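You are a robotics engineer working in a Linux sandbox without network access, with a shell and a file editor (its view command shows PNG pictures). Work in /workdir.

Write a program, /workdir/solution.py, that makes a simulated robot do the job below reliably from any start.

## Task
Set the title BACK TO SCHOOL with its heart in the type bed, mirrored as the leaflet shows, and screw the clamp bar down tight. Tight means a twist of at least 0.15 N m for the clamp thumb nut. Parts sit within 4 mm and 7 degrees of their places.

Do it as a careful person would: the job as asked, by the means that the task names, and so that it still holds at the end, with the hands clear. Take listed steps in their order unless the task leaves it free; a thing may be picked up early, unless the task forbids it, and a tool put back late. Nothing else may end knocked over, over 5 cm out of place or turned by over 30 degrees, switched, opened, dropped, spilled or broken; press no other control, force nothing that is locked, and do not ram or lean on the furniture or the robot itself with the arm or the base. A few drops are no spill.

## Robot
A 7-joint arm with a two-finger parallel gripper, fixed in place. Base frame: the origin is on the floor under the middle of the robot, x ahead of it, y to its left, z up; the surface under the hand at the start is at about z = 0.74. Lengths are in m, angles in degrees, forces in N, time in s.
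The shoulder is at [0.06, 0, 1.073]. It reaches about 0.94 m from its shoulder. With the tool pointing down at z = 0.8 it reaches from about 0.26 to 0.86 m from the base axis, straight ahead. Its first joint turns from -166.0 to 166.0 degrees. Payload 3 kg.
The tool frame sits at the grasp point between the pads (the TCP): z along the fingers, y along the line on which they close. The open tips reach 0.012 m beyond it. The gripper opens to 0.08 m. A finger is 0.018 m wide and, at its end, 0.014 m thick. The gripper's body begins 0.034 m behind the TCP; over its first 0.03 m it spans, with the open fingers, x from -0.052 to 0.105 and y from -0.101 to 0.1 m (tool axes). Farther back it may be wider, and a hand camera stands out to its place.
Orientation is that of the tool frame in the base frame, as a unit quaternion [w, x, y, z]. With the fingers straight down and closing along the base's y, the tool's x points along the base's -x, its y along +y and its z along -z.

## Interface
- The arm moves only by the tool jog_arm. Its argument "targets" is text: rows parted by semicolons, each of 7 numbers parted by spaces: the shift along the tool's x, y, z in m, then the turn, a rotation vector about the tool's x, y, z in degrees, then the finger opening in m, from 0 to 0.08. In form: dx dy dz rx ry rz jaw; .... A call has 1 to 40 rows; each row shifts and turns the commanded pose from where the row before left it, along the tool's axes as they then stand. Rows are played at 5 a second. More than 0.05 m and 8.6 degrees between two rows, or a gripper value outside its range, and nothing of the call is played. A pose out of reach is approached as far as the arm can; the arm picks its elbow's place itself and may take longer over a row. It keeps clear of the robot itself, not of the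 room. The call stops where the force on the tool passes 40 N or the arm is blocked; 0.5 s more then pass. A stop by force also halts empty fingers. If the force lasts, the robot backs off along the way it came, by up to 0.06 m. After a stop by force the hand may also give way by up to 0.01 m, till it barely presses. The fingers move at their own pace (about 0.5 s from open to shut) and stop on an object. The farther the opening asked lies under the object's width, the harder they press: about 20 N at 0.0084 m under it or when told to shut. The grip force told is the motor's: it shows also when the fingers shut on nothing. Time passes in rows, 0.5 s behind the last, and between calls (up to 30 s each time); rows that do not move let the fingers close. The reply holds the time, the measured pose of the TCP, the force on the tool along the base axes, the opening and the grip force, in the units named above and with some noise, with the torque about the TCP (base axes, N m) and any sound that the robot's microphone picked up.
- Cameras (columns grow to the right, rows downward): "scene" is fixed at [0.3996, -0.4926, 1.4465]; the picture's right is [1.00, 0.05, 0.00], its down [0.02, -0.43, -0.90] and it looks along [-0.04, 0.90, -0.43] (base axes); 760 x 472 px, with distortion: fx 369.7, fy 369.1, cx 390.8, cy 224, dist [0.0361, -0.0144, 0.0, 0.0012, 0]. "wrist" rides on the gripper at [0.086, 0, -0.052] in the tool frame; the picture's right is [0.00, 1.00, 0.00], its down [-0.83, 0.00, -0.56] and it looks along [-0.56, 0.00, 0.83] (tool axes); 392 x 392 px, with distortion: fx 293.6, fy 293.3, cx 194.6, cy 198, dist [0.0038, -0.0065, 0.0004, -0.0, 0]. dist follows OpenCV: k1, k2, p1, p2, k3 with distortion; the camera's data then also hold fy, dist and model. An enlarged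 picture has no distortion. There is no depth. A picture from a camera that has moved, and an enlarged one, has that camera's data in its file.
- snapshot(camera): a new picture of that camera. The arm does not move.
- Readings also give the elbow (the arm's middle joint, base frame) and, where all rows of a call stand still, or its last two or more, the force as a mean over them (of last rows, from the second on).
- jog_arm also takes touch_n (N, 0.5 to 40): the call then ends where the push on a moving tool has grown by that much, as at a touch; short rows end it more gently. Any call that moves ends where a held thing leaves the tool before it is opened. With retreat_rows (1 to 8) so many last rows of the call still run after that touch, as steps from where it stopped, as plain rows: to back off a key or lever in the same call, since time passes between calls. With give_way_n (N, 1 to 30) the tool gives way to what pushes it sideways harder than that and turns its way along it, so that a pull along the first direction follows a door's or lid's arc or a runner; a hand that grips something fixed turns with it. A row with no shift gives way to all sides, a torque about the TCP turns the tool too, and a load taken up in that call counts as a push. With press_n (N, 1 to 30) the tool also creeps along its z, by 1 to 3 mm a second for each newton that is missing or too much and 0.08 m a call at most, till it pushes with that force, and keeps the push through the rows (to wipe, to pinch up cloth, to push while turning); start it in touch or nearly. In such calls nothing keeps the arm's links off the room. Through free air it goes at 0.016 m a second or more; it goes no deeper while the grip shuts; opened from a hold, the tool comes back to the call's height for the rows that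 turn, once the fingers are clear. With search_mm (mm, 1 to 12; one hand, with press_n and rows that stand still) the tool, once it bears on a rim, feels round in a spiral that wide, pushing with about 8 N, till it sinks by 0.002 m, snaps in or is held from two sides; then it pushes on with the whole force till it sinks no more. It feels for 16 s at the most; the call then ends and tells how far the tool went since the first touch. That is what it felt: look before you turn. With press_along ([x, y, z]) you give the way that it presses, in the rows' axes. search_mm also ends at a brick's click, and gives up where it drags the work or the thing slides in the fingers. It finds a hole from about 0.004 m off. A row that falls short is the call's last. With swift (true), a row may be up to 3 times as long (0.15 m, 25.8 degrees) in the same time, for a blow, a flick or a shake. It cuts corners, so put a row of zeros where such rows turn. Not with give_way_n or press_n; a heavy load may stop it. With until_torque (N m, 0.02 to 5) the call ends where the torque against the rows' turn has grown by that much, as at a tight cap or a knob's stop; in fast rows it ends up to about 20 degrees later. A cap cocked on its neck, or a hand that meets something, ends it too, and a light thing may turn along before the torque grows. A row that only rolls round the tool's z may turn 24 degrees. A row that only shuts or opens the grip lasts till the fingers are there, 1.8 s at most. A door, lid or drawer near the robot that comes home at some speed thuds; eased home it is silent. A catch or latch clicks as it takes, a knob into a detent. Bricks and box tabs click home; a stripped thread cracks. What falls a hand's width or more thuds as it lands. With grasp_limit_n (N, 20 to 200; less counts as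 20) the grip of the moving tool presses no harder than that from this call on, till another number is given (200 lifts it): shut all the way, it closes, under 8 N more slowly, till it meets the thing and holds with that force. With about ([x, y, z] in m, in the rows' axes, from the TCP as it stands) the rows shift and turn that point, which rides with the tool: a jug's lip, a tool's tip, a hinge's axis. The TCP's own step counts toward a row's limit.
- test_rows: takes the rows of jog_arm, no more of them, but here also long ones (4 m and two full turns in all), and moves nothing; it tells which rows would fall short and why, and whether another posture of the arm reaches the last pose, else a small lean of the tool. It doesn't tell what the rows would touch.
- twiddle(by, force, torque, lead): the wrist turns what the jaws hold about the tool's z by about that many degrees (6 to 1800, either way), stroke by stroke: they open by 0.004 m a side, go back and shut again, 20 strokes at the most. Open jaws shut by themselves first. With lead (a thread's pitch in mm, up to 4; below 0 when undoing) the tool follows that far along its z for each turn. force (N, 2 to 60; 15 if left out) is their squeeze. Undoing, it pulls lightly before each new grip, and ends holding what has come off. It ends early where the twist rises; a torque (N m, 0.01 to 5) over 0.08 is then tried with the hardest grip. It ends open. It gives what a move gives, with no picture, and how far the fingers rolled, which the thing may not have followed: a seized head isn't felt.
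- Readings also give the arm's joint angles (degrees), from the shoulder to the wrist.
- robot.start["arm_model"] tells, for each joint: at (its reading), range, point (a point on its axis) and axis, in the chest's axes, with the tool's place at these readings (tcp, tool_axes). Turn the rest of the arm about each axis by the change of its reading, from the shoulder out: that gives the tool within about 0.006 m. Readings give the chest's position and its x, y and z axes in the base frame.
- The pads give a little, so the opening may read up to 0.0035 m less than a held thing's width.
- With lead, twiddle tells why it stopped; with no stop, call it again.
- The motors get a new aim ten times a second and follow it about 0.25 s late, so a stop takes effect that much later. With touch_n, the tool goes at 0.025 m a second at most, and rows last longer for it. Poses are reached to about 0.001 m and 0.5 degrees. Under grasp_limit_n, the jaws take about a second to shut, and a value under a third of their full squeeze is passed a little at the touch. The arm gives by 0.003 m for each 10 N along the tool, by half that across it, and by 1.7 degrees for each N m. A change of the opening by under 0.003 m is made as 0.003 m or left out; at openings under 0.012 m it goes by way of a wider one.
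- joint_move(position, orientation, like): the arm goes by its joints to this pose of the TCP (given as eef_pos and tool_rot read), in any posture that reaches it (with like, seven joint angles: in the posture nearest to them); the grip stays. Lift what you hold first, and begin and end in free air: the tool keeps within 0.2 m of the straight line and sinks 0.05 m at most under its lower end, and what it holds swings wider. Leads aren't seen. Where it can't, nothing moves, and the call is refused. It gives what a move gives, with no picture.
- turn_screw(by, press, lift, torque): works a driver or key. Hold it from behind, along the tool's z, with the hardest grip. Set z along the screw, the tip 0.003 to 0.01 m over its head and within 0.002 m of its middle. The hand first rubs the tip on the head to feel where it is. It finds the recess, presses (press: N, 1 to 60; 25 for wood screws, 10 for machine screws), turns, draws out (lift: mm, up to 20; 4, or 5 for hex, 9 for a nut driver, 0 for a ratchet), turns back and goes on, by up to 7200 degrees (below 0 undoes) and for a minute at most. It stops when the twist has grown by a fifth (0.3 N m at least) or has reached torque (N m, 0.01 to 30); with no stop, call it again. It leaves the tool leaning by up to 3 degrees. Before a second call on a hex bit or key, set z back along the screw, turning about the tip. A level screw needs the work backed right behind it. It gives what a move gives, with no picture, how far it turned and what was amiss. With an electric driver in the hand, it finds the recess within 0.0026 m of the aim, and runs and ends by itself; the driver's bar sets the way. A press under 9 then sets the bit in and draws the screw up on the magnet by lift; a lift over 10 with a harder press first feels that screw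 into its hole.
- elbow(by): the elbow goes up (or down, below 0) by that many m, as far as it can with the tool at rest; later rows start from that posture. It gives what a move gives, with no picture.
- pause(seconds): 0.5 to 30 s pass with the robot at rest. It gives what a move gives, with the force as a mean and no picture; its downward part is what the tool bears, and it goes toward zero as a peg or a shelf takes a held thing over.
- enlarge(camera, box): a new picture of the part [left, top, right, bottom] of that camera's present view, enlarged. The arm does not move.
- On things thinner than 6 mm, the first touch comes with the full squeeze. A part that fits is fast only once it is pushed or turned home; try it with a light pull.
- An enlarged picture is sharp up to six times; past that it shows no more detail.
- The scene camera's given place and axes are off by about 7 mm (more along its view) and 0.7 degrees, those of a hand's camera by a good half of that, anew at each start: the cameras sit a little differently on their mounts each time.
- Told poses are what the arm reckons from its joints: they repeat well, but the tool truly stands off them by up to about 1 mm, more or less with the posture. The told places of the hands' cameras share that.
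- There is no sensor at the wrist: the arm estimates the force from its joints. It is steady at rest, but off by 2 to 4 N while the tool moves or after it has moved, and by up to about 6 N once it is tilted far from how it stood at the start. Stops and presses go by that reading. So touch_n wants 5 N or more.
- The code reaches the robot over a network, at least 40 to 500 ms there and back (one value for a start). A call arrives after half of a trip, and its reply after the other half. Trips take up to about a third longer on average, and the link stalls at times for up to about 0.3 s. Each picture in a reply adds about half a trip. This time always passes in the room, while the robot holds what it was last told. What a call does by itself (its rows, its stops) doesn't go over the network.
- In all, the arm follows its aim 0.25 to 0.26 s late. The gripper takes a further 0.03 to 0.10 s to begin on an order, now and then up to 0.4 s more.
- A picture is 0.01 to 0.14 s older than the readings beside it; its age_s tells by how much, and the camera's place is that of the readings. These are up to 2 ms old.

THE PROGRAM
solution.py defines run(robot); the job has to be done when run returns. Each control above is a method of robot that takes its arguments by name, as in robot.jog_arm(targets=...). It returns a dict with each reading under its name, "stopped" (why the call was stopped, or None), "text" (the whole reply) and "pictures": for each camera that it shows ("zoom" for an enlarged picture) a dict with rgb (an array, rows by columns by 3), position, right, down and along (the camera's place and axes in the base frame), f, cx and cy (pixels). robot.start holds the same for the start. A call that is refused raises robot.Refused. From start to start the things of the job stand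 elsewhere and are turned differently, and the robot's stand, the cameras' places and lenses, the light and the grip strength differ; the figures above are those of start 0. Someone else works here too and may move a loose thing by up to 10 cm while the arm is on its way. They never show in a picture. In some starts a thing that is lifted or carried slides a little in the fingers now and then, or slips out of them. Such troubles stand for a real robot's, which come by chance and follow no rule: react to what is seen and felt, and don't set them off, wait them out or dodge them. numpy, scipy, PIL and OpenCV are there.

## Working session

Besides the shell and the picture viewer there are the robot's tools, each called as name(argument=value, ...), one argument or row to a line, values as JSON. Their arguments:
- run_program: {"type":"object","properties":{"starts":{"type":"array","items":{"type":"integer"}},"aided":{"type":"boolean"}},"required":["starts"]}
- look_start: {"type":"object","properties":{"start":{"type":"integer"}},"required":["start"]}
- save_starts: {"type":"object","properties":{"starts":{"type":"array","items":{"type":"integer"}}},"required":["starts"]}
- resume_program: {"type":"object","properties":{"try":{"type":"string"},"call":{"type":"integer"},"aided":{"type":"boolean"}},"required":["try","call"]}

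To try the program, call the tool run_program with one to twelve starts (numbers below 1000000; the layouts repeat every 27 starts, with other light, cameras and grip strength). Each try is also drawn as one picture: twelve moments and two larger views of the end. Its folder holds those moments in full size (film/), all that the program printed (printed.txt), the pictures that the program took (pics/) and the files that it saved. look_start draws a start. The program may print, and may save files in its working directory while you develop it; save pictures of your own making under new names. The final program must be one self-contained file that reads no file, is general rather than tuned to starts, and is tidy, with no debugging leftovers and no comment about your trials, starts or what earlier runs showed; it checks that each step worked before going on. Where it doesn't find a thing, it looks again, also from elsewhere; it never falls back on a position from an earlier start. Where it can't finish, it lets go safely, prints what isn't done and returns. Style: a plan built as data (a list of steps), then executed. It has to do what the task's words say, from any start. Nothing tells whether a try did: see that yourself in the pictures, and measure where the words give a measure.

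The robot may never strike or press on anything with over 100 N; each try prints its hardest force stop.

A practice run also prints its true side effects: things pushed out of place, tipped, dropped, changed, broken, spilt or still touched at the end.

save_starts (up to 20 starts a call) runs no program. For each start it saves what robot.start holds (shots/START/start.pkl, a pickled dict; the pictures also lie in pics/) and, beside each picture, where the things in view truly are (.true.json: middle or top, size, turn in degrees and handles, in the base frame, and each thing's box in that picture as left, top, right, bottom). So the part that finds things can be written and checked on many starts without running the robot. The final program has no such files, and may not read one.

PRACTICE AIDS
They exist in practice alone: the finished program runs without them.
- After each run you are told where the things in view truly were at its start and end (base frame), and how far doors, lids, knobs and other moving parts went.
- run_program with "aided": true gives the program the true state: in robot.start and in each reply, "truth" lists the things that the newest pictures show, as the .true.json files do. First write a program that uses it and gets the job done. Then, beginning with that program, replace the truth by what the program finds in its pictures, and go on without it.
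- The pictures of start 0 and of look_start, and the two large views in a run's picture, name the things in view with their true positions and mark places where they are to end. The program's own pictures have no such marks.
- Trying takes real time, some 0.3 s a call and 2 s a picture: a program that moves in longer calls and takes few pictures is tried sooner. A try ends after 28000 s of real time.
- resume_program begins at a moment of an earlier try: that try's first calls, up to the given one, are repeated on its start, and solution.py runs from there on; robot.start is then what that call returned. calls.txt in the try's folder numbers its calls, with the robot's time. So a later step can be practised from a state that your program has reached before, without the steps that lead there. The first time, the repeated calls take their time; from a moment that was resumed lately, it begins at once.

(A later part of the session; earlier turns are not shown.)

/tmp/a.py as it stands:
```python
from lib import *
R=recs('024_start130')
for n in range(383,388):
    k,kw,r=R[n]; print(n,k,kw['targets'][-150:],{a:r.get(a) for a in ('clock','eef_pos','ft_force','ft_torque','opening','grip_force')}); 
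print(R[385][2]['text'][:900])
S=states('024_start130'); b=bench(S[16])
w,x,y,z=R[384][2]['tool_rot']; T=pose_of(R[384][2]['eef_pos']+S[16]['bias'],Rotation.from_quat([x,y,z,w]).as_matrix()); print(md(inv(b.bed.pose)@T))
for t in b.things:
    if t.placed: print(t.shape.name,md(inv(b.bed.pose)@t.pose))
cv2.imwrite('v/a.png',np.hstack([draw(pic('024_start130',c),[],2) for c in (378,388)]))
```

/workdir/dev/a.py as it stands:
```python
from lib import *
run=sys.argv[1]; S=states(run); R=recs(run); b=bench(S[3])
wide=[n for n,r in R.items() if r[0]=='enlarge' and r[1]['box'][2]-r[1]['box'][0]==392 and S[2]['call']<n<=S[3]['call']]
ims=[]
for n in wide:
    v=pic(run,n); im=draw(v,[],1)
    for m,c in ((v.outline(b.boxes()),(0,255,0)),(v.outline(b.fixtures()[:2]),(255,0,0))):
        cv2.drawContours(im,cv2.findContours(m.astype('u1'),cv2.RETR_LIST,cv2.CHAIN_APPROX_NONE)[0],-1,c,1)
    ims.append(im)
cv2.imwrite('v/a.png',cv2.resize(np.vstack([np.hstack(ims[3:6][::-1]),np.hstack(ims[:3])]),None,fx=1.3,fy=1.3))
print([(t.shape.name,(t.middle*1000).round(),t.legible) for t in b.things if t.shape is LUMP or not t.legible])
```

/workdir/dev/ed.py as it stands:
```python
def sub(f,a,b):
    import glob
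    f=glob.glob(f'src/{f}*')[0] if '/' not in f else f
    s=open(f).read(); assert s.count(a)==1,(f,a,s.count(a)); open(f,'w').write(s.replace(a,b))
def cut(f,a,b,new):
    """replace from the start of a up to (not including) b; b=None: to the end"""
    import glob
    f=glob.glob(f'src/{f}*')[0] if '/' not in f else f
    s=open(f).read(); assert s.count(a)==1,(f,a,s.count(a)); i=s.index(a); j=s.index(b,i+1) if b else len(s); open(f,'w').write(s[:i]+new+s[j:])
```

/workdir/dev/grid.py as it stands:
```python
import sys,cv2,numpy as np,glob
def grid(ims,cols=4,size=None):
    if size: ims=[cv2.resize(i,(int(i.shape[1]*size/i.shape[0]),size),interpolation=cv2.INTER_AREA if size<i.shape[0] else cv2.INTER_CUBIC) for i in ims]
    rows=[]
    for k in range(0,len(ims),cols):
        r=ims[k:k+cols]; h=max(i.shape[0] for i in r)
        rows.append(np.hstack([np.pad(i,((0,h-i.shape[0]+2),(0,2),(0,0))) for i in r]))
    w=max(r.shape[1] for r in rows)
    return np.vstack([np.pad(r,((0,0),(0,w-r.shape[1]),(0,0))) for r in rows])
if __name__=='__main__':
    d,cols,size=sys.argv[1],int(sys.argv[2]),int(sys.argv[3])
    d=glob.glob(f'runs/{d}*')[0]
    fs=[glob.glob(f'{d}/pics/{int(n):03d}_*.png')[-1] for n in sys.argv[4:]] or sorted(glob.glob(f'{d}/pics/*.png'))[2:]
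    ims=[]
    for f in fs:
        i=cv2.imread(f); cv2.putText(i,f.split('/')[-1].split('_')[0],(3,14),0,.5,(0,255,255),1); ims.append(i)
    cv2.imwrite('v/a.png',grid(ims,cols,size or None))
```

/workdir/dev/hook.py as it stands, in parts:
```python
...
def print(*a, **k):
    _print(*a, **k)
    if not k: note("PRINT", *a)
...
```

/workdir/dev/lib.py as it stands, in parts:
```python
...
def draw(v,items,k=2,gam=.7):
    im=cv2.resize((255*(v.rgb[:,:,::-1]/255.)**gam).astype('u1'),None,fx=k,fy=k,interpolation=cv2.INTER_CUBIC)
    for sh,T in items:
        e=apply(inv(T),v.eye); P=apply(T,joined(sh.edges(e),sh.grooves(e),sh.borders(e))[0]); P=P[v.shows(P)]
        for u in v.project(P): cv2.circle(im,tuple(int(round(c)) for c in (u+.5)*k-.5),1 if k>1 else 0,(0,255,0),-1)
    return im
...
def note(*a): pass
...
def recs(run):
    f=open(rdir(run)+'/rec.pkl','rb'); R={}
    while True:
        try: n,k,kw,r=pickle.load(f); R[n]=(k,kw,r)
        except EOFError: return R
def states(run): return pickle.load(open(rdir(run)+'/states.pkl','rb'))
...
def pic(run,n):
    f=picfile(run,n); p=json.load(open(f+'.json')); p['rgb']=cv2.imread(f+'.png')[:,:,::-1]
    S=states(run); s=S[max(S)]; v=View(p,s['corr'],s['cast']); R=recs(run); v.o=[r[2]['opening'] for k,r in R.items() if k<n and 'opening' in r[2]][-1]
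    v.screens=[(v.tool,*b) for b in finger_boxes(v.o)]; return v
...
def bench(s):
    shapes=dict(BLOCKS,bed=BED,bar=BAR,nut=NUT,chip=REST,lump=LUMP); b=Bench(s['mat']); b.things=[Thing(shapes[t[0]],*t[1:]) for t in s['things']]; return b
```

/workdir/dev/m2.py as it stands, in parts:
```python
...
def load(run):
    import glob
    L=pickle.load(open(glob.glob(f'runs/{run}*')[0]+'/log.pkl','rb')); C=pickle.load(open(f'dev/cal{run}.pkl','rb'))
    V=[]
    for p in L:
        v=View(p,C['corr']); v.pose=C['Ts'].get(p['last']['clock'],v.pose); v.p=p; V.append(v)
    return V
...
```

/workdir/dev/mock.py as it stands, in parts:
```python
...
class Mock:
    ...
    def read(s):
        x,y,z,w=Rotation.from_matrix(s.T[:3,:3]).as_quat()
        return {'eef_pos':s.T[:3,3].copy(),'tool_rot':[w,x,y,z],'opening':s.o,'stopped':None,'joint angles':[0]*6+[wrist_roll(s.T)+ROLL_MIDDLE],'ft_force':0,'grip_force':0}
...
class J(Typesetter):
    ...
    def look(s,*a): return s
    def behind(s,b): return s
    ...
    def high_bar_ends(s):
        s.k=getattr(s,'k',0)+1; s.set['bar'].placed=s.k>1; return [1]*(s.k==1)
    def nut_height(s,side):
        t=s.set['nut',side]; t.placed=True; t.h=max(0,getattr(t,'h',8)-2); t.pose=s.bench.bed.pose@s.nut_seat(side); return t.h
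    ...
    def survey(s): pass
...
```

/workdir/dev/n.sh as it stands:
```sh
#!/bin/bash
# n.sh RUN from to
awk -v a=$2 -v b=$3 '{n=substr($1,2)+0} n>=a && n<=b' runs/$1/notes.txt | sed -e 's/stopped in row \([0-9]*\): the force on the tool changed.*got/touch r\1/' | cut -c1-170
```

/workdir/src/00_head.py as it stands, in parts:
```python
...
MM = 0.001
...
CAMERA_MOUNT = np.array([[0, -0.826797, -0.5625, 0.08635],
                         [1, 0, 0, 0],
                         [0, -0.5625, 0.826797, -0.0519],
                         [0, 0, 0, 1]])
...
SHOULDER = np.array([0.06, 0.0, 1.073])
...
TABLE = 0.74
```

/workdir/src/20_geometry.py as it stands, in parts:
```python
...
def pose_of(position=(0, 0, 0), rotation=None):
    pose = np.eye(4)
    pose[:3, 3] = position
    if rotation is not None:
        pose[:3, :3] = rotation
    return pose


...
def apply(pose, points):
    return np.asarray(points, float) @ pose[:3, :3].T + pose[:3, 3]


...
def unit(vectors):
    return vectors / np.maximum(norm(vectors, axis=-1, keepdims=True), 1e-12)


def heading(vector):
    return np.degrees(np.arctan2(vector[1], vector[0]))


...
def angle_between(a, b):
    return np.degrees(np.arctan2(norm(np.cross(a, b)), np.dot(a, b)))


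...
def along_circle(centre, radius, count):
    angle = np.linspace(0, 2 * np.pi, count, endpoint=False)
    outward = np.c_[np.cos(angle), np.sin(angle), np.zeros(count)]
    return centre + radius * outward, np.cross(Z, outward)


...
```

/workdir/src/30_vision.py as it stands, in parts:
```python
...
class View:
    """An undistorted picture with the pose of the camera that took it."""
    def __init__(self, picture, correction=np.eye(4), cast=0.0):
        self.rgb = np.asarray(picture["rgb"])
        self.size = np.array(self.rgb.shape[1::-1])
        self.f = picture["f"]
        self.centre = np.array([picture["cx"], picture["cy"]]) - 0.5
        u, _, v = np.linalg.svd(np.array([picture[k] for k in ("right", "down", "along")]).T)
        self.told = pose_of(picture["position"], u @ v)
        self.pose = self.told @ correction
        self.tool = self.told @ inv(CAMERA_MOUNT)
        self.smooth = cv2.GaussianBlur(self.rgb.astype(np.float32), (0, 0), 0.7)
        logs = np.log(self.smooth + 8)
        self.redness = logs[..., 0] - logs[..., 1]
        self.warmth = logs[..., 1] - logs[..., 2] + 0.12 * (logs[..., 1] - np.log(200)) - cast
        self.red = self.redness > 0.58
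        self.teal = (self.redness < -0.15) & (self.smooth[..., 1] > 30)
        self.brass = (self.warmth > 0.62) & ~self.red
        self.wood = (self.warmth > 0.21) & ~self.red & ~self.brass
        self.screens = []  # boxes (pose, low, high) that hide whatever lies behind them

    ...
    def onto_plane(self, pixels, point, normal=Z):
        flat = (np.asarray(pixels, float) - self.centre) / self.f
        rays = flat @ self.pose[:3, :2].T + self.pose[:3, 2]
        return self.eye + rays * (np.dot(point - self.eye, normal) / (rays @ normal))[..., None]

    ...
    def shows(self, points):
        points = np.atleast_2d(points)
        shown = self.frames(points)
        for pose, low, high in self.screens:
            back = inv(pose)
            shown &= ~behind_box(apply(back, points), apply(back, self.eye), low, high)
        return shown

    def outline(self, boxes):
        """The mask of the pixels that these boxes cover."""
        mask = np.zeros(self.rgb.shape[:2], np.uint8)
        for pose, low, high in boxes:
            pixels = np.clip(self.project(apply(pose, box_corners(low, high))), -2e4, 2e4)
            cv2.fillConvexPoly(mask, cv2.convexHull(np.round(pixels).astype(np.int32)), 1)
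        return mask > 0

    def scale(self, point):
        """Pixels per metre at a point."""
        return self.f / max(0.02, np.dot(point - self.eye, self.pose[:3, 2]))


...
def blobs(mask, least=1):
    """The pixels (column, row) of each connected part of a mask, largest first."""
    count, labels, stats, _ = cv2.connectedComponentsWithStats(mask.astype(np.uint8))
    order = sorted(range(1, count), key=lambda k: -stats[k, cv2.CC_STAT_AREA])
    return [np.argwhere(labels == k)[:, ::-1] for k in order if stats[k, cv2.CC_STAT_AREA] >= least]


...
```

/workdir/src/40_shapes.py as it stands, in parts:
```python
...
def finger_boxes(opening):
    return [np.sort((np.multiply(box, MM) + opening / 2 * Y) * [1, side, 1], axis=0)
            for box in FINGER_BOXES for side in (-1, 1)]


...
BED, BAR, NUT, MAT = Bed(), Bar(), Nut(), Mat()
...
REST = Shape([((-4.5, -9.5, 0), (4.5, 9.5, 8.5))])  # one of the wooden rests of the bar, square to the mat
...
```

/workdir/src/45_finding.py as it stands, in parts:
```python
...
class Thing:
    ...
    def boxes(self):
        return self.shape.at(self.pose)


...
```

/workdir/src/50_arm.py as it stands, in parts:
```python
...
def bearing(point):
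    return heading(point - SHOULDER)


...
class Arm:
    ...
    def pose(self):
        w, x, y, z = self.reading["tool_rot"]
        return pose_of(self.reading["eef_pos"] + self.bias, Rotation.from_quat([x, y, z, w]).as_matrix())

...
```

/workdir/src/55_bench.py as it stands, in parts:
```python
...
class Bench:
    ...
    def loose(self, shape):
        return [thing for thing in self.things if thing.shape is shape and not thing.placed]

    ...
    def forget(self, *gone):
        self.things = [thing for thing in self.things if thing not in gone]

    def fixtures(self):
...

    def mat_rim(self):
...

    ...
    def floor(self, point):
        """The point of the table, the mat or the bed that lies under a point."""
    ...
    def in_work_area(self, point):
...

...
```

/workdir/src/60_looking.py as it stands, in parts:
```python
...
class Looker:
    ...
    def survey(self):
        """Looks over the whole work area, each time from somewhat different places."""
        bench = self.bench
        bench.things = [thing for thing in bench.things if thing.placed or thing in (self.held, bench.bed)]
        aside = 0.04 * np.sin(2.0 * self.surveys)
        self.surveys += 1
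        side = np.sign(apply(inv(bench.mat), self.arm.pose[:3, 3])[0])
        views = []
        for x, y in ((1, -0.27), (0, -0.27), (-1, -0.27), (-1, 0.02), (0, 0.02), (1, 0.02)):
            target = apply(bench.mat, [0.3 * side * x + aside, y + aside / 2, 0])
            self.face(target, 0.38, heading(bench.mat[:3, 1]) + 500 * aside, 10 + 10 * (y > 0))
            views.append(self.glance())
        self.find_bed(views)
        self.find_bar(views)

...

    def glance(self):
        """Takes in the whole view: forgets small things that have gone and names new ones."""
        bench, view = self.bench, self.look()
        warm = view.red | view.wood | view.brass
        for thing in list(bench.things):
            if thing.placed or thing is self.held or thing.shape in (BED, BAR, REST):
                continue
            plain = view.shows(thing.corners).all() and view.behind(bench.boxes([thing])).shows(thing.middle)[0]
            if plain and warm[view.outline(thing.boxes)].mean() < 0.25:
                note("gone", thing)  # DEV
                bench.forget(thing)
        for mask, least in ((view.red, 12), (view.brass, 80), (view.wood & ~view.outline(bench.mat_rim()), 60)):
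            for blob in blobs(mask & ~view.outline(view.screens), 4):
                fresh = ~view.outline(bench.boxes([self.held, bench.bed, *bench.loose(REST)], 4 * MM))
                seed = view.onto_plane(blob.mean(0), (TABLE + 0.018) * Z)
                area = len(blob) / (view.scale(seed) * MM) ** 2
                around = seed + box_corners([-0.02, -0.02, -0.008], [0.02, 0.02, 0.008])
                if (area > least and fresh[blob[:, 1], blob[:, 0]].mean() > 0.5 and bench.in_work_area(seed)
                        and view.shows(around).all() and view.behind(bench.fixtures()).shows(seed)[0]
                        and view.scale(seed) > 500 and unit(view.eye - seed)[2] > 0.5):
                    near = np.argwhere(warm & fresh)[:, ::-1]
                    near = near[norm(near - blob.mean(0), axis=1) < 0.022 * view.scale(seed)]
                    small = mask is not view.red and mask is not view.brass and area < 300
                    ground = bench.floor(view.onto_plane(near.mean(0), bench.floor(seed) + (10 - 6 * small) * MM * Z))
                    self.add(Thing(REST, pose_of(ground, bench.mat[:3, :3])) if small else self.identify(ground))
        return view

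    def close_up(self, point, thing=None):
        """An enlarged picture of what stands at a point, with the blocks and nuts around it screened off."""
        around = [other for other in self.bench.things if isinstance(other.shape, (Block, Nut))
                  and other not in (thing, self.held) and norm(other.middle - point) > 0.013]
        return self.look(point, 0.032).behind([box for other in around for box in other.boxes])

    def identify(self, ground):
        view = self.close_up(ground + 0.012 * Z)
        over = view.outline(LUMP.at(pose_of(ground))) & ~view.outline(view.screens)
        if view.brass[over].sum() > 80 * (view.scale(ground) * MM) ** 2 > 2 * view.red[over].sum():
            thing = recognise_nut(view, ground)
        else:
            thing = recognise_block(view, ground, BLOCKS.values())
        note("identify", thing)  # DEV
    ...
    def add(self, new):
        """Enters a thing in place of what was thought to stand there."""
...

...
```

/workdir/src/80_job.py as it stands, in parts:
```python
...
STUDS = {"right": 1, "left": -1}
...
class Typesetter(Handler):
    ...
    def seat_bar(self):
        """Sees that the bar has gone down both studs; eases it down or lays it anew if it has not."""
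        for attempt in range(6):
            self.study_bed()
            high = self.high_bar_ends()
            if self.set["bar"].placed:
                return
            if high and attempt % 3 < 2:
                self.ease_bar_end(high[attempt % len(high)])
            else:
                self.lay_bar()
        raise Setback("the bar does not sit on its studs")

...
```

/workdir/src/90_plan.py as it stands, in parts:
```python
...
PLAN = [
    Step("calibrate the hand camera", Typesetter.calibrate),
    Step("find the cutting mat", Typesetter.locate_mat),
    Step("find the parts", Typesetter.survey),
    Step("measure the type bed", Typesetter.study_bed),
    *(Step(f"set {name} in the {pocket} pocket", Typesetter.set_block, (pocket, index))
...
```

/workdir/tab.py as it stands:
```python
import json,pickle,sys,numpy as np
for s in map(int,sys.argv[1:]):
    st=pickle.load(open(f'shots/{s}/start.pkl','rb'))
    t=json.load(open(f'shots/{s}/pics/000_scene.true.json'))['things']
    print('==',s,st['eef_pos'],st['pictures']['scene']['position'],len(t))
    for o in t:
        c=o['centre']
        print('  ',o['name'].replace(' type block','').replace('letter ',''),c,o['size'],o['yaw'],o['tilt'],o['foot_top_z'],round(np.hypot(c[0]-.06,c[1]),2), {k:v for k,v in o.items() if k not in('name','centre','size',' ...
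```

View /workdir/v/a1.png

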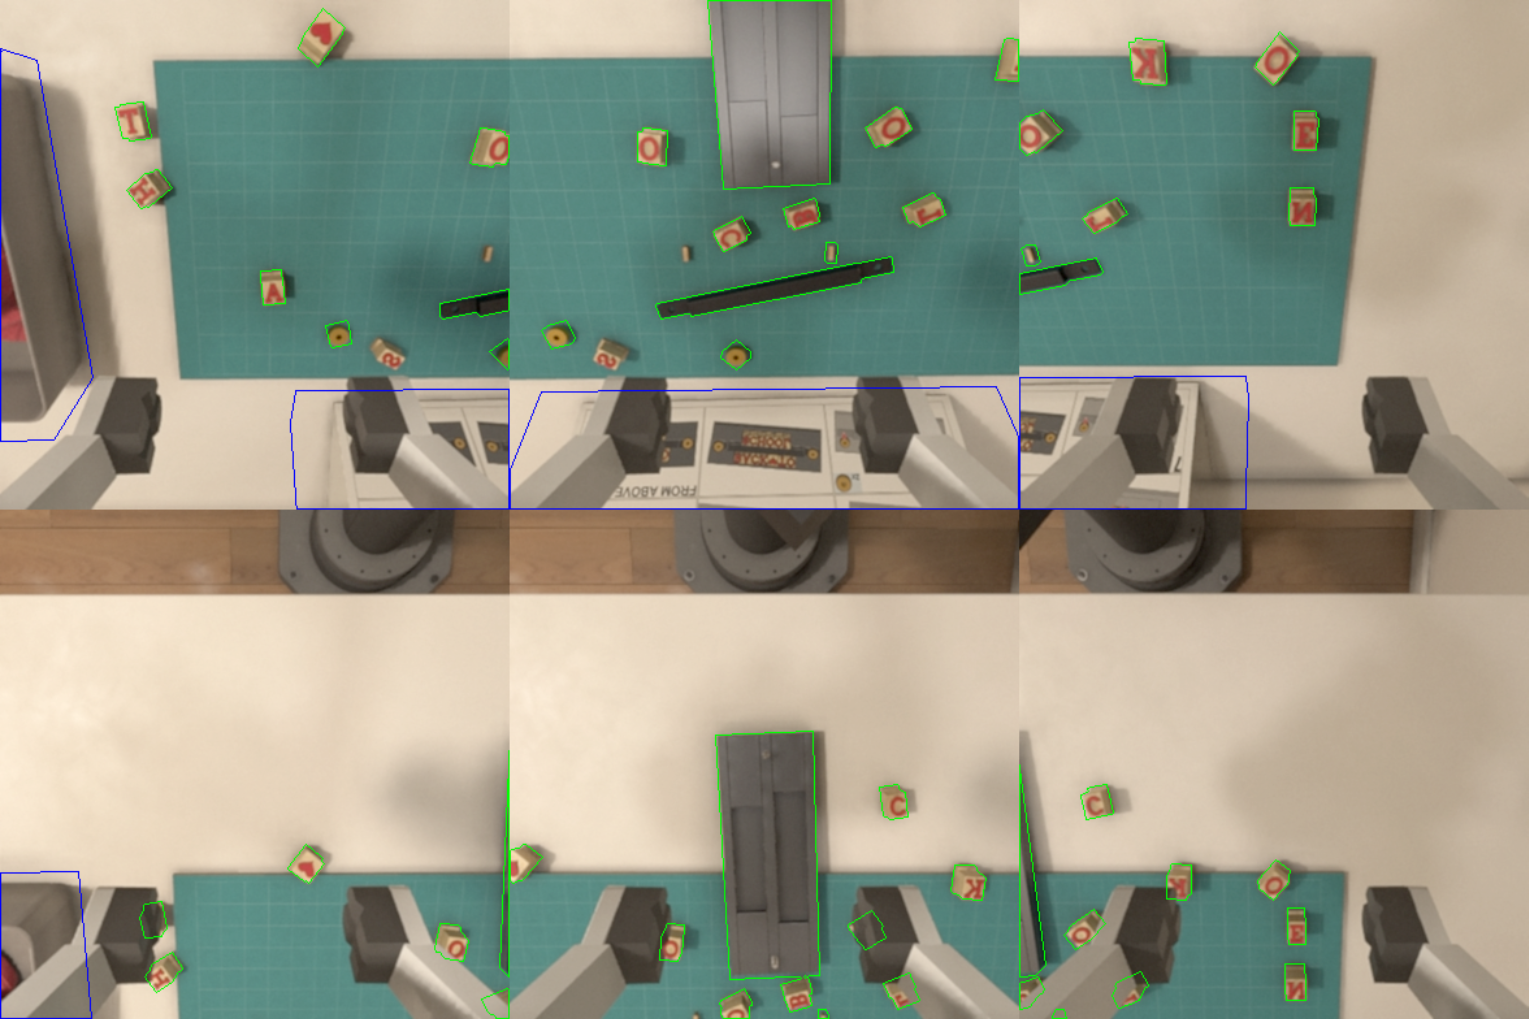

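View /workdir/v/a2.png

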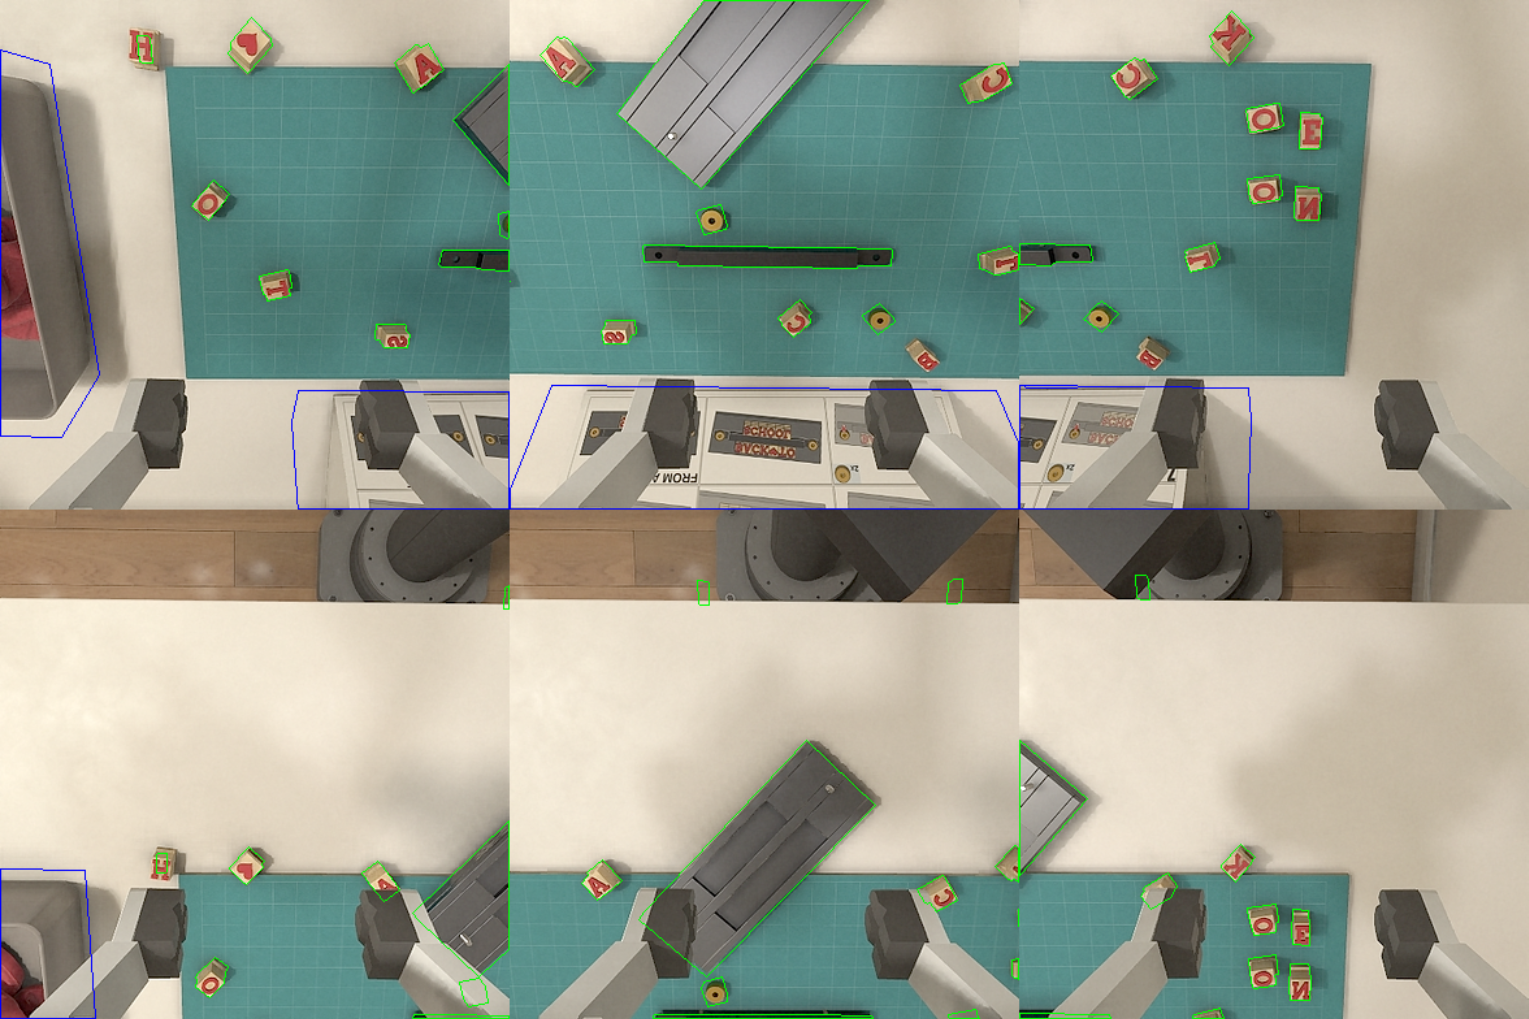

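```bash
cd /workdir && cat > dev/t26.py <<'E'
from lib import *
run='025_start139'; S=states(run); R=recs(run); b=bench(S[3])
wide=[n for n,r in R.items() if r[0]=='enlarge' and r[1]['box'][2]-r[1]['box'][0]==392 and S[2]['call']<n<=S[3]['call']]
ims=[]
for n in wide:
    v=pic(run,n); im=draw(v,[],1)
    im[v.wood]=(0,200,0); im[v.red]=(0,0,255); im[v.brass]=(0,255,255)
    ims.append(im)
print(ims[0].shape, wide)
cv2.imwrite('v/a.png',cv2.resize(np.vstack([np.hstack(ims[3:6][::-1]),np.hstack(ims[:3])]),None,fx=1.3,fy=1.3))
E
python3 dev/t26.py; dev/n.sh 025_start139 0 60
# where do things lie in the mat frame over all layouts?
cat > dev/t27.py <<'E'
from lib import *
runs={}
for d in sorted(glob.glob('runs/*/states.pkl')):
    S=pickle.load(open(d,'rb'))
    if 4 in S: runs[int(d.split('start')[1].split('/')[0])%27]=S[4]
print(sorted(runs))
P=[]
for L,s in runs.items():
    t=json.load(open(f'shots/{L}/pics/000_scene.true.json'))['things']
    for o in t:
        if 'block' in o['name'] or 'nut' in o['name']: P.append([*apply(inv(s['mat']),o['centre'])[:2],L])
P=np.array(P); print(P.min(0),P.max(0)); 
for k in (0,1): print(P[np.argsort(P[:,k])][:6].round(3).tolist(),P[np.argsort(P[:,k])][-6:].round(3).tolist())
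E
python3 dev/t27.py
```

```text
(392, 392, 3) [14, 19, 23, 31, 37, 43]
#1 ===== 0 calibrate the hand camera robot 0s real 1s
#4 calib [-7.73  5.61  5.32  0.    0.03  0.54] 0.8828
#4 ===== 1 find the cutting mat robot 2s real 26s
#11 mat [-4.95 16.12 -0.   -0.    0.    0.91] 0.8091
#11 ===== 2 find the parts robot 18s real 44s
#15 identify heart@[665.4  90.9 756.5] yaw -86.9 tilt 11.0 m 0.87
#16 identify O@[782.6 155.4 756.7] yaw -86.9 tilt 0.6 m 0.90
#20 identify A@[578.1 200.7 757.7] yaw 174.7 tilt 0.3 m 0.89
#24 identify K@[262.  491.3 754.4] yaw 92.0 tilt 10.9 m 0.87
#25 identify E@[264.9 588.8 757.5] yaw -45.4 tilt 1.1 m 0.88
#26 identify O@[285.3 552.9 759. ] yaw 55.9 tilt 0.9 m 0.90
#27 identify O@[328.1 595.9 758.9] yaw -126.9 tilt 1.2 m 0.90
#28 identify N@[311.  635.1 756.9] yaw -45.5 tilt 1.3 m 0.88
#32 identify C@[341.2 455.6 757.6] yaw 78.1 tilt 0.3 m 0.88
#33 identify L@[419.5 600.5 757.1] yaw -119.6 tilt 0.2 m 0.89
#34 identify nut@[545.9 571.1 750. ] yaw -90.1 tilt 0.5 m 0.91
#38 identify S@[749.9 388.7 757.3] yaw -134.0 tilt 0.7 m 0.90
#39 identify C@[606.1 507.7 757.9] yaw 89.1 tilt 0.3 m 0.89
#40 identify nut@[592.5 375.9 748.5] yaw -120.1 tilt 1.0 m 0.88
#44 identify T@[796.8 259.1 758.4] yaw 58.2 tilt 0.2 m 0.90
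#44 steel [np.float64(0.76), np.float64(0.69), np.float64(0.59), np.float64(0.65), np.float64(0.56), np.float64(0.53)] bed@[451.7 296.9 760.2] yaw 2.4 tilt 2.4 m 0.76
#44 steel [np.float64(0.8), np.float64(0.52), np.float64(0.52)] bar@[578.  437.4 761. ] yaw -45.1 tilt 0.1 m 0.80
#44 ===== 3 measure the type bed robot 77s real 251s
#47 steel [np.float64(0.7), np.float64(0.6), np.float64(0.5), np.float64(0.51), np.float64(0.48), np.float64(0.48), np.float64(0.7)] bed@[450.8 295.9 760.2] yaw 2.2 tilt 
#50 study [-0.37 -0.2  -2.13 -1.01  0.37  0.04] [-0.07 -0.06 -2.14 -1.    0.37  0.02] 0.7388
#50 ===== 4 set B in the long pocket robot 103s real 279s
#57 identify H@[727.6  30.2 752.4] yaw 127.3 tilt 0.3 m 0.89
#58 identify heart@[665.9  91.3 755.5] yaw -86.5 tilt 12.9 m 0.89
[0, 1, 2, 3, 4, 5, 7, 8, 9, 10, 11, 12, 14, 15, 17, 18, 20, 21, 22, 24, 25, 26]
[-0.33 -0.33  0.  ] [ 0.44  0.13 26.  ]
[[-0.335, -0.236, 0.0], [-0.334, -0.224, 2.0], [-0.329, -0.177, 24.0], [-0.326, -0.156, 18.0], [-0.319, -0.178, 5.0], [-0.316, -0.151, 17.0]] [[0.409, -0.033, 7.0], [0.426, -0.149, 11.0], [0.429, -0.245, 0.0], [0.433, -0.073, 22.0], [0.438, -0.142, 10.0], [0.44, -0.0, 15.0]]
[[-0.154, -0.326, 8.0], [-0.138, -0.315, 26.0], [0.046, -0.313, 18.0], [-0.208, -0.309, 18.0], [0.281, -0.305, 20.0], [0.098, -0.302, 1.0]] [[0.04, 0.12, 8.0], [0.159, 0.121, 3.0], [0.036, 0.123, 20.0], [-0.198, 0.124, 20.0], [-0.167, 0.124, 4.0], [0.028, 0.126, 3.0]]
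```

View /workdir/v/a.png

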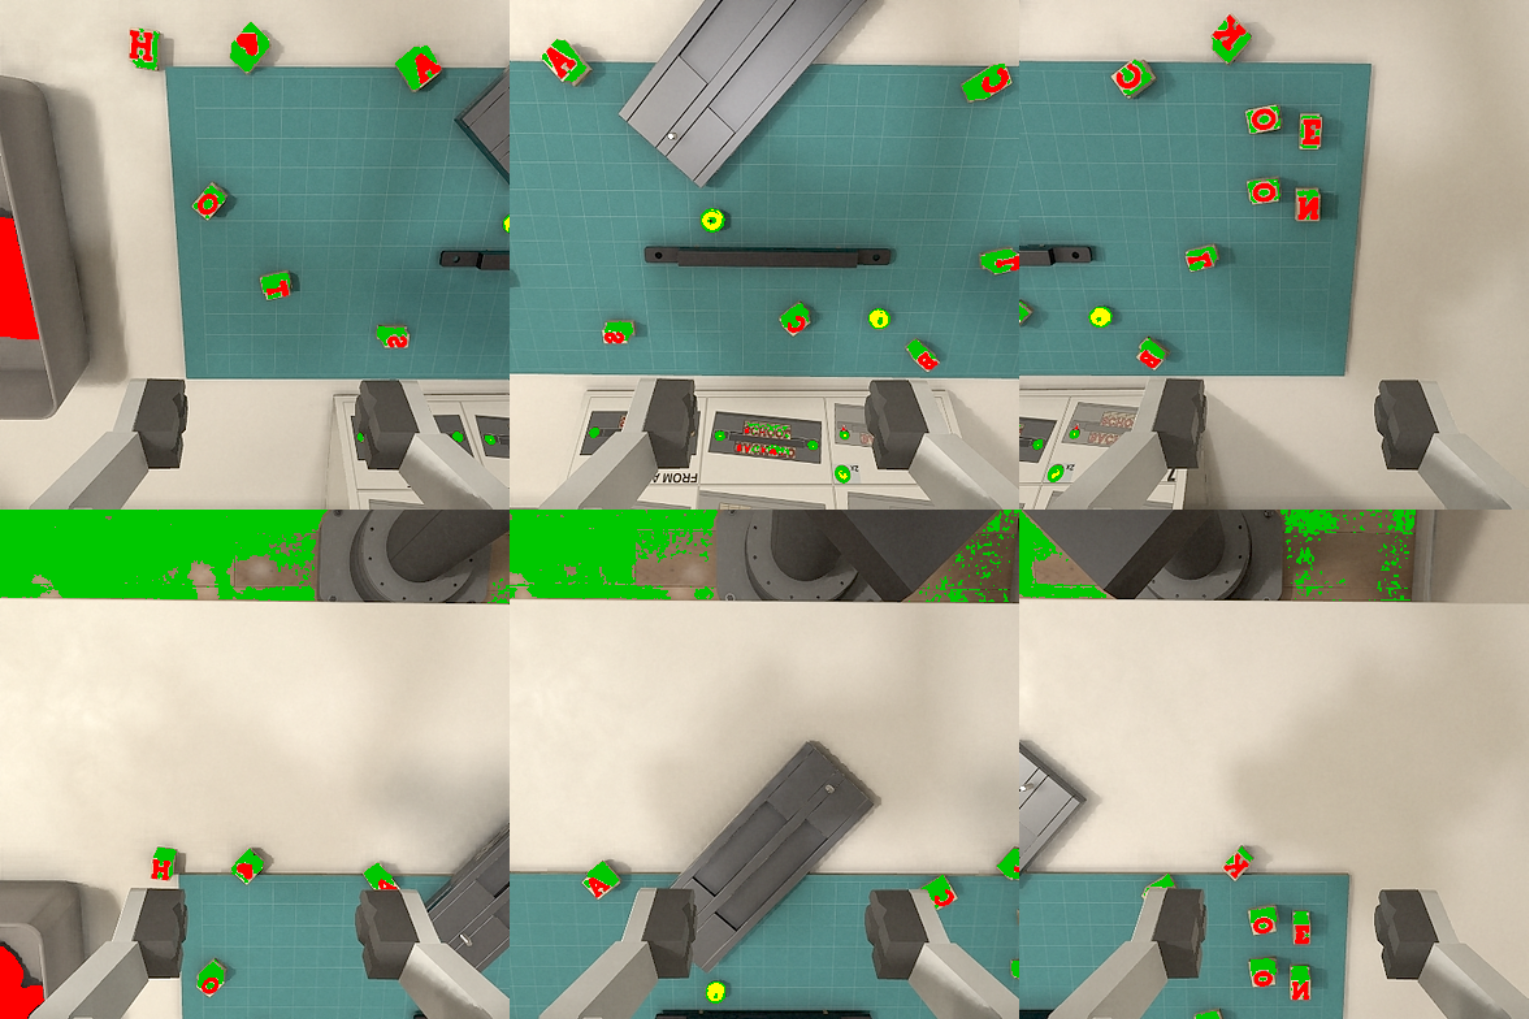

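```bash
cd /workdir && cat > /tmp/e1.py <<'E'
exec(open('dev/ed.py').read())
sub('60','''        for x, y in ((1, -0.27), (0, -0.27), (-1, -0.27), (-1, 0.02), (0, 0.02), (1, 0.02)):
''','''        for x, y in ((1, -0.22), (0, -0.22), (-1, -0.22), (-1, 0.05), (0, 0.05), (1, 0.05)):
''')
cut('60','    def glance(self):','    def close_up(self','''    def glance(self):
        """Takes in the whole view, and brings what is known of the small things up to date."""
        view = self.look()
        self.forget_missing(view)
        self.name_new(view)
        return view

    def forget_missing(self, view):
        bench = self.bench
        for thing in list(bench.things):
            if thing.placed or thing is self.held or thing.shape in (BED, BAR, REST):
                continue
            plain = view.shows(thing.corners).all() and view.behind(bench.boxes([thing])).shows(thing.middle)[0]
            if plain and view.warm[view.outline(thing.boxes)].mean() < 0.25:
                note("gone", thing)  # DEV
                bench.forget(thing)

    def name_new(self, view):
        """Enters what stands at each red, brass or wooden patch (of so many square mm) that nothing known explains."""
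        bench = self.bench
        wood = view.wood & ~view.outline(bench.mat_rim())
        for mask, least in ((view.red, 12), (view.brass, 80), (wood, 60)):
            for blob in blobs(mask & ~view.outline(view.screens), 4):
                seed = view.onto_plane(blob.mean(0), (TABLE + 0.018) * Z)
                pixel = view.scale(seed) * MM
                if len(blob) < least * pixel**2 or not self.in_plain_sight(view, seed):
                    continue
                fresh = view.warm & ~view.outline(bench.boxes([self.held, bench.bed, *bench.loose(REST)], 4 * MM))
                if fresh[blob[:, 1], blob[:, 0]].mean() < 0.5:
                    continue
                near = np.argwhere(fresh)[:, ::-1]
                near = near[norm(near - blob.mean(0), axis=1) < 22 * pixel]
                small = mask is wood and len(near) < 330 * pixel**2
                ground = bench.floor(view.onto_plane(near.mean(0), bench.floor(seed) + (4 if small else 10) * MM * Z))
                if not small and self.in_plain_sight(view, ground + 12 * MM * Z):
                    self.add(self.identify(ground))
                elif small and ground[2] > TABLE:
                    self.add(Thing(REST, pose_of(ground, bench.mat[:3, :3])))

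    def in_plain_sight(self, view, point):
        around = np.vstack([along_circle(point + rise * MM * Z, 18 * MM, 8)[0] for rise in (-8, 8)])
        return (self.bench.in_work_area(point) and view.scale(point) > 500 and unit(view.eye - point)[2] > 0.5
                and view.shows(around).all() and view.behind(self.bench.fixtures()).shows(point)[0])

''')
sub('30','''        self.screens = []  # boxes''','''        self.warm = self.red | self.brass | self.wood
        self.screens = []  # boxes''')
sub('80','''        self.high_bar_ends()
        wrong += ["bar"] * (not self.set["bar"].placed)
        wrong += ["nut" for height in map(self.nut_height, STUDS.values()) if height is None or height > 3]
''','''        heights = {name: self.nut_height(side) for name, side in STUDS.items()}
        wrong += [f"{name} nut" for name, height in heights.items() if height is None or height > 4]
''')
E
python3 /tmp/e1.py && cat > dev/t28.py <<'E'
"""coverage of the survey views"""
import sys; sys.argv=['x','999']
exec(open('dev/mock.py').read())
seen=set()
for L in sorted(runs):
    j=J(runs[L]); b=j.bench; key=tuple((b.mat[:2,3]*20).round())
    if key in seen: continue
    seen.add(key)
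    V=[]
    def glance():
        T=j.arm.pose@CAMERA_MOUNT
        v=View(dict(rgb=np.zeros((392,392,3),'u1'),f=293.6,cx=196,cy=196,position=T[:3,3],right=T[:3,0],down=T[:3,1],along=T[:3,2])); v.screens=[(v.tool,*x) for x in finger_boxes(.05)]; V.append(v)
    j.glance=glance; j.surveys=0
    Typesetter.survey(j)
    print(L,b.mat[:2,3],[round(angle_between(v.pose[:3,2],-Z)) for v in V])
    rows=[''.join(str(sum(bool(j.in_plain_sight(v,apply(b.mat,[x,y,.018]))) for v in V)) for x in np.arange(-.55,.551,.02)) for y in np.arange(.17,-.44,-.02)]
    if len(seen)<3: print('\n'.join(rows))
    else: print(sum(r.count('0') for r in rows))
E
python3 dev/t28.py
```

```text
0 [0.57 0.57] [10, 10, 10, 36, 28, 28]
11111111111111122221111222111122210001222111111100000000
11111111111111112222222222111112222222221111111111110000
01111111111111112222222221111112222222221111111111110000
01111111111111112222222221111112222222221111111111110000
01111111111111111222222221111111222222211111111111110000
00111111111111111222222211111111222222211111111111110000
00111111111111111222222211111111222222211111111111110000
00111111111111111222222111111111222222111111111111110000
00011111222222222222222222222222222222222222222211110000
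00011111122222222122222122222222122222122222222111110000
00001111122222222122221122222222122222122222222111110000
00001111122222222112221122222222112221122222222111110000
01101111122222223212221232222223212221232222222111110000
01110111122222223222212222222223222222222222222111110000
00110111122222222221212222222222221212222222222111100000
00111011222222222322122322222222322222322222222211110000
00111111111111111222222211111111222222211111111111110000
00111111111111111222222211111111222222211111111111111100
00111111111111111222222211111111222222211111111111111100
00111111111111111222222211111111222222211111111111111100
00111111111111111222222211111111222222211111111111111100
00111111111111111222222211111111222222211111111111111100
00011111111111111122222111111111122222111111111111111000
00011111111111111122222111111111122222111111111111111000
00011111111111111122222111111111122222111111111111111000
00011111111111111122222111111111122222111111111111111000
00011111111111111122222111111111122222111111111111111000
00011111111111111122222111111111122222111111111111111000
00011111111111111122222111111111122222111111111111111000
00011111111111111122222111111111122222111111111111111000
00000000000000000000000000000000000000000000000000000000
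1 [0.5  0.57] [10, 10, 10, 36, 20, 28]
11111111111111112221111122111122110001221111111100000000
11111111111111112221111122111112111112221111111111110000
01111111111111112222222221111112222222221111111111110000
01111111111111111222222221111112222222211111111111110000
01111111111111111222222221111111222222211111111111110000
00111111111111111222222211111111222222211111111111110000
00111111111111111222222211111111222222211111111111110000
00111111111111111222222111111111222222211111111111110000
00011111222222222222222222222222222222222222222211110000
00011111122222222122222122222222122222122222222111110000
00001111122222222122221122222222122222122222222111110000
00001111122222222122221122222222112222122222222111110000
01101111122222223212221232222223212221232222222111110000
01110111122222223222212222222223222222222222222111110000
00110111122222222222212222222222221222222222222111100000
00111011222222222323122322222222322232322222222211110000
00111111111111111222222211111111222222211111111111110000
00111111111111111222222211111111222222211111111111111100
00111111111111111222222211111111222222211111111111111100
00111111111111111222222211111111222222211111111111111100
00111111111111111222222211111111222222211111111111111100
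00111111111111111222222211111111222222211111111111111100
00011111111111111122222111111111122222111111111111111000
00011111111111111122222111111111122222111111111111111000
00011111111111111122222111111111122222111111111111111000
00011111111111111122222111111111122222111111111111111000
00011111111111111122222111111111122222111111111111111000
00011111111111111122222111111111122222111111111111111000
00011111111111111122222111111111122222111111111111111000
00011111111111111122222111111111122222111111111111111000
00000000000000000000000000000000000000000000000000000000
2 [0.66 0.05] [10, 10, 10, 20, 20, 20]
258
4 [0.57 0.43] [10, 10, 10, 20, 20, 28]
250
8 [0.57 0.5 ] [10, 10, 10, 28, 20, 28]
241
12 [ 0.66 -0.1 ] [10, 10, 10, 20, 20, 20]
258
14 [0.47 0.54] [10, 10, 10, 28, 20, 20]
249
17 [ 0.66 -0.05] [10, 10, 10, 20, 20, 20]
258
18 [0.58 0.49] [10, 10, 10, 28, 20, 28]
241
20 [0.5 0.5] [10, 10, 10, 28, 20, 20]
249
22 [ 0.71 -0.1 ] [10, 10, 10, 20, 20, 28]
250
24 [0.76 0.25] [18, 10, 10, 20, 28, 44]
243
25 [ 0.36 -0.57] [10, 10, 10, 20, 20, 28]
250
```

```bash
cd /workdir && python3 tab.py 15 && python3 dev/a.py 025_start150 && cat > dev/t29.py <<'E'
import sys; L=int(sys.argv[1]); sys.argv=['x','999']
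exec(open('dev/mock.py').read())
def nt(*a): print(*[ (x.shape.name,x.middle) if isinstance(x,Thing) else x for x in a])
j=J(runs[L])
for st in PLAN[4:]:
    lib.note=lambda *a: nt(*a) if a[0] in('rake','set down','grasp') else None
    try: st.action(j,*st.arguments)
    except Setback as e: print(st.title,e); break
for t in j.bench.things:
    if not t.placed: print(t.shape.name,(t.middle*1000).round(),(apply(inv(j.bench.mat),t.middle)*1000).round(),round(heading(t.pose[:3,0])),round(bearing(t.middle)),norm((t.middle-SHOULDER)[:2]).round(3))
print(heading(j.bench.mat[:3,0]))
E
python3 dev/t29.py 15
```

```text
== 15 [0.5172, 0.2138, 0.9944] [0.0555 0.6505 1.444 ] 16
   steel type bed [0.499, 0.414, 0.759] [0.25, 0.092, 0.03] 46.0 2 [0.74, 0.778] 0.6 
   b [0.61, 0.646, 0.758] [0.016, 0.03, 0.023] 106.0 0 [0.746, 0.769] 0.85 
   a [0.714, 0.284, 0.758] [0.02, 0.03, 0.023] -173.0 0 [0.746, 0.769] 0.71 
   c [0.507, 0.596, 0.758] [0.018, 0.03, 0.023] 15.0 0 [0.746, 0.769] 0.74 
   k [0.431, 0.601, 0.758] [0.02, 0.03, 0.023] -116.0 0 [0.746, 0.769] 0.71 
   heart [0.591, 0.254, 0.752] [0.022, 0.03, 0.023] 93.0 0 [0.74, 0.763] 0.59 
   t [0.534, 0.278, 0.752] [0.018, 0.03, 0.023] -35.0 0 [0.74, 0.763] 0.55 
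   o [0.4, 0.568, 0.758] [0.019, 0.03, 0.023] 114.0 0 [0.746, 0.769] 0.66 
   s [0.736, 0.479, 0.758] [0.016, 0.03, 0.023] 121.0 0 [0.746, 0.769] 0.83 
   c [0.371, 0.497, 0.752] [0.018, 0.03, 0.023] 170.0 0 [0.74, 0.763] 0.59 
   h [0.75, 0.412, 0.758] [0.02, 0.03, 0.023] -80.0 0 [0.746, 0.769] 0.8 
   o [0.436, 0.525, 0.758] [0.019, 0.03, 0.023] -87.0 0 [0.746, 0.769] 0.65 
   o [0.882, 0.263, 0.752] [0.019, 0.03, 0.023] 15.0 0 [0.74, 0.763] 0.86 
   l [0.402, 0.71, 0.758] [0.016, 0.03, 0.023] -51.0 0 [0.746, 0.769] 0.79 
   black clamp bar [0.58, 0.58, 0.759] [0.24, 0.016, 0.013] -45.0 0 [0.753, 0.766] 0.78 
   clamp thumb nut [0.429, 0.668, 0.751] [0.022, 0.022, 0.011] 29.0 0 [0.746, 0.757] 0.76 
[]Traceback (most recent call last):
  File "/workdir/dev/t29.py", line 4, in <module>
    j=J(runs[L])
        ~~~~^^^
KeyError: 999
```

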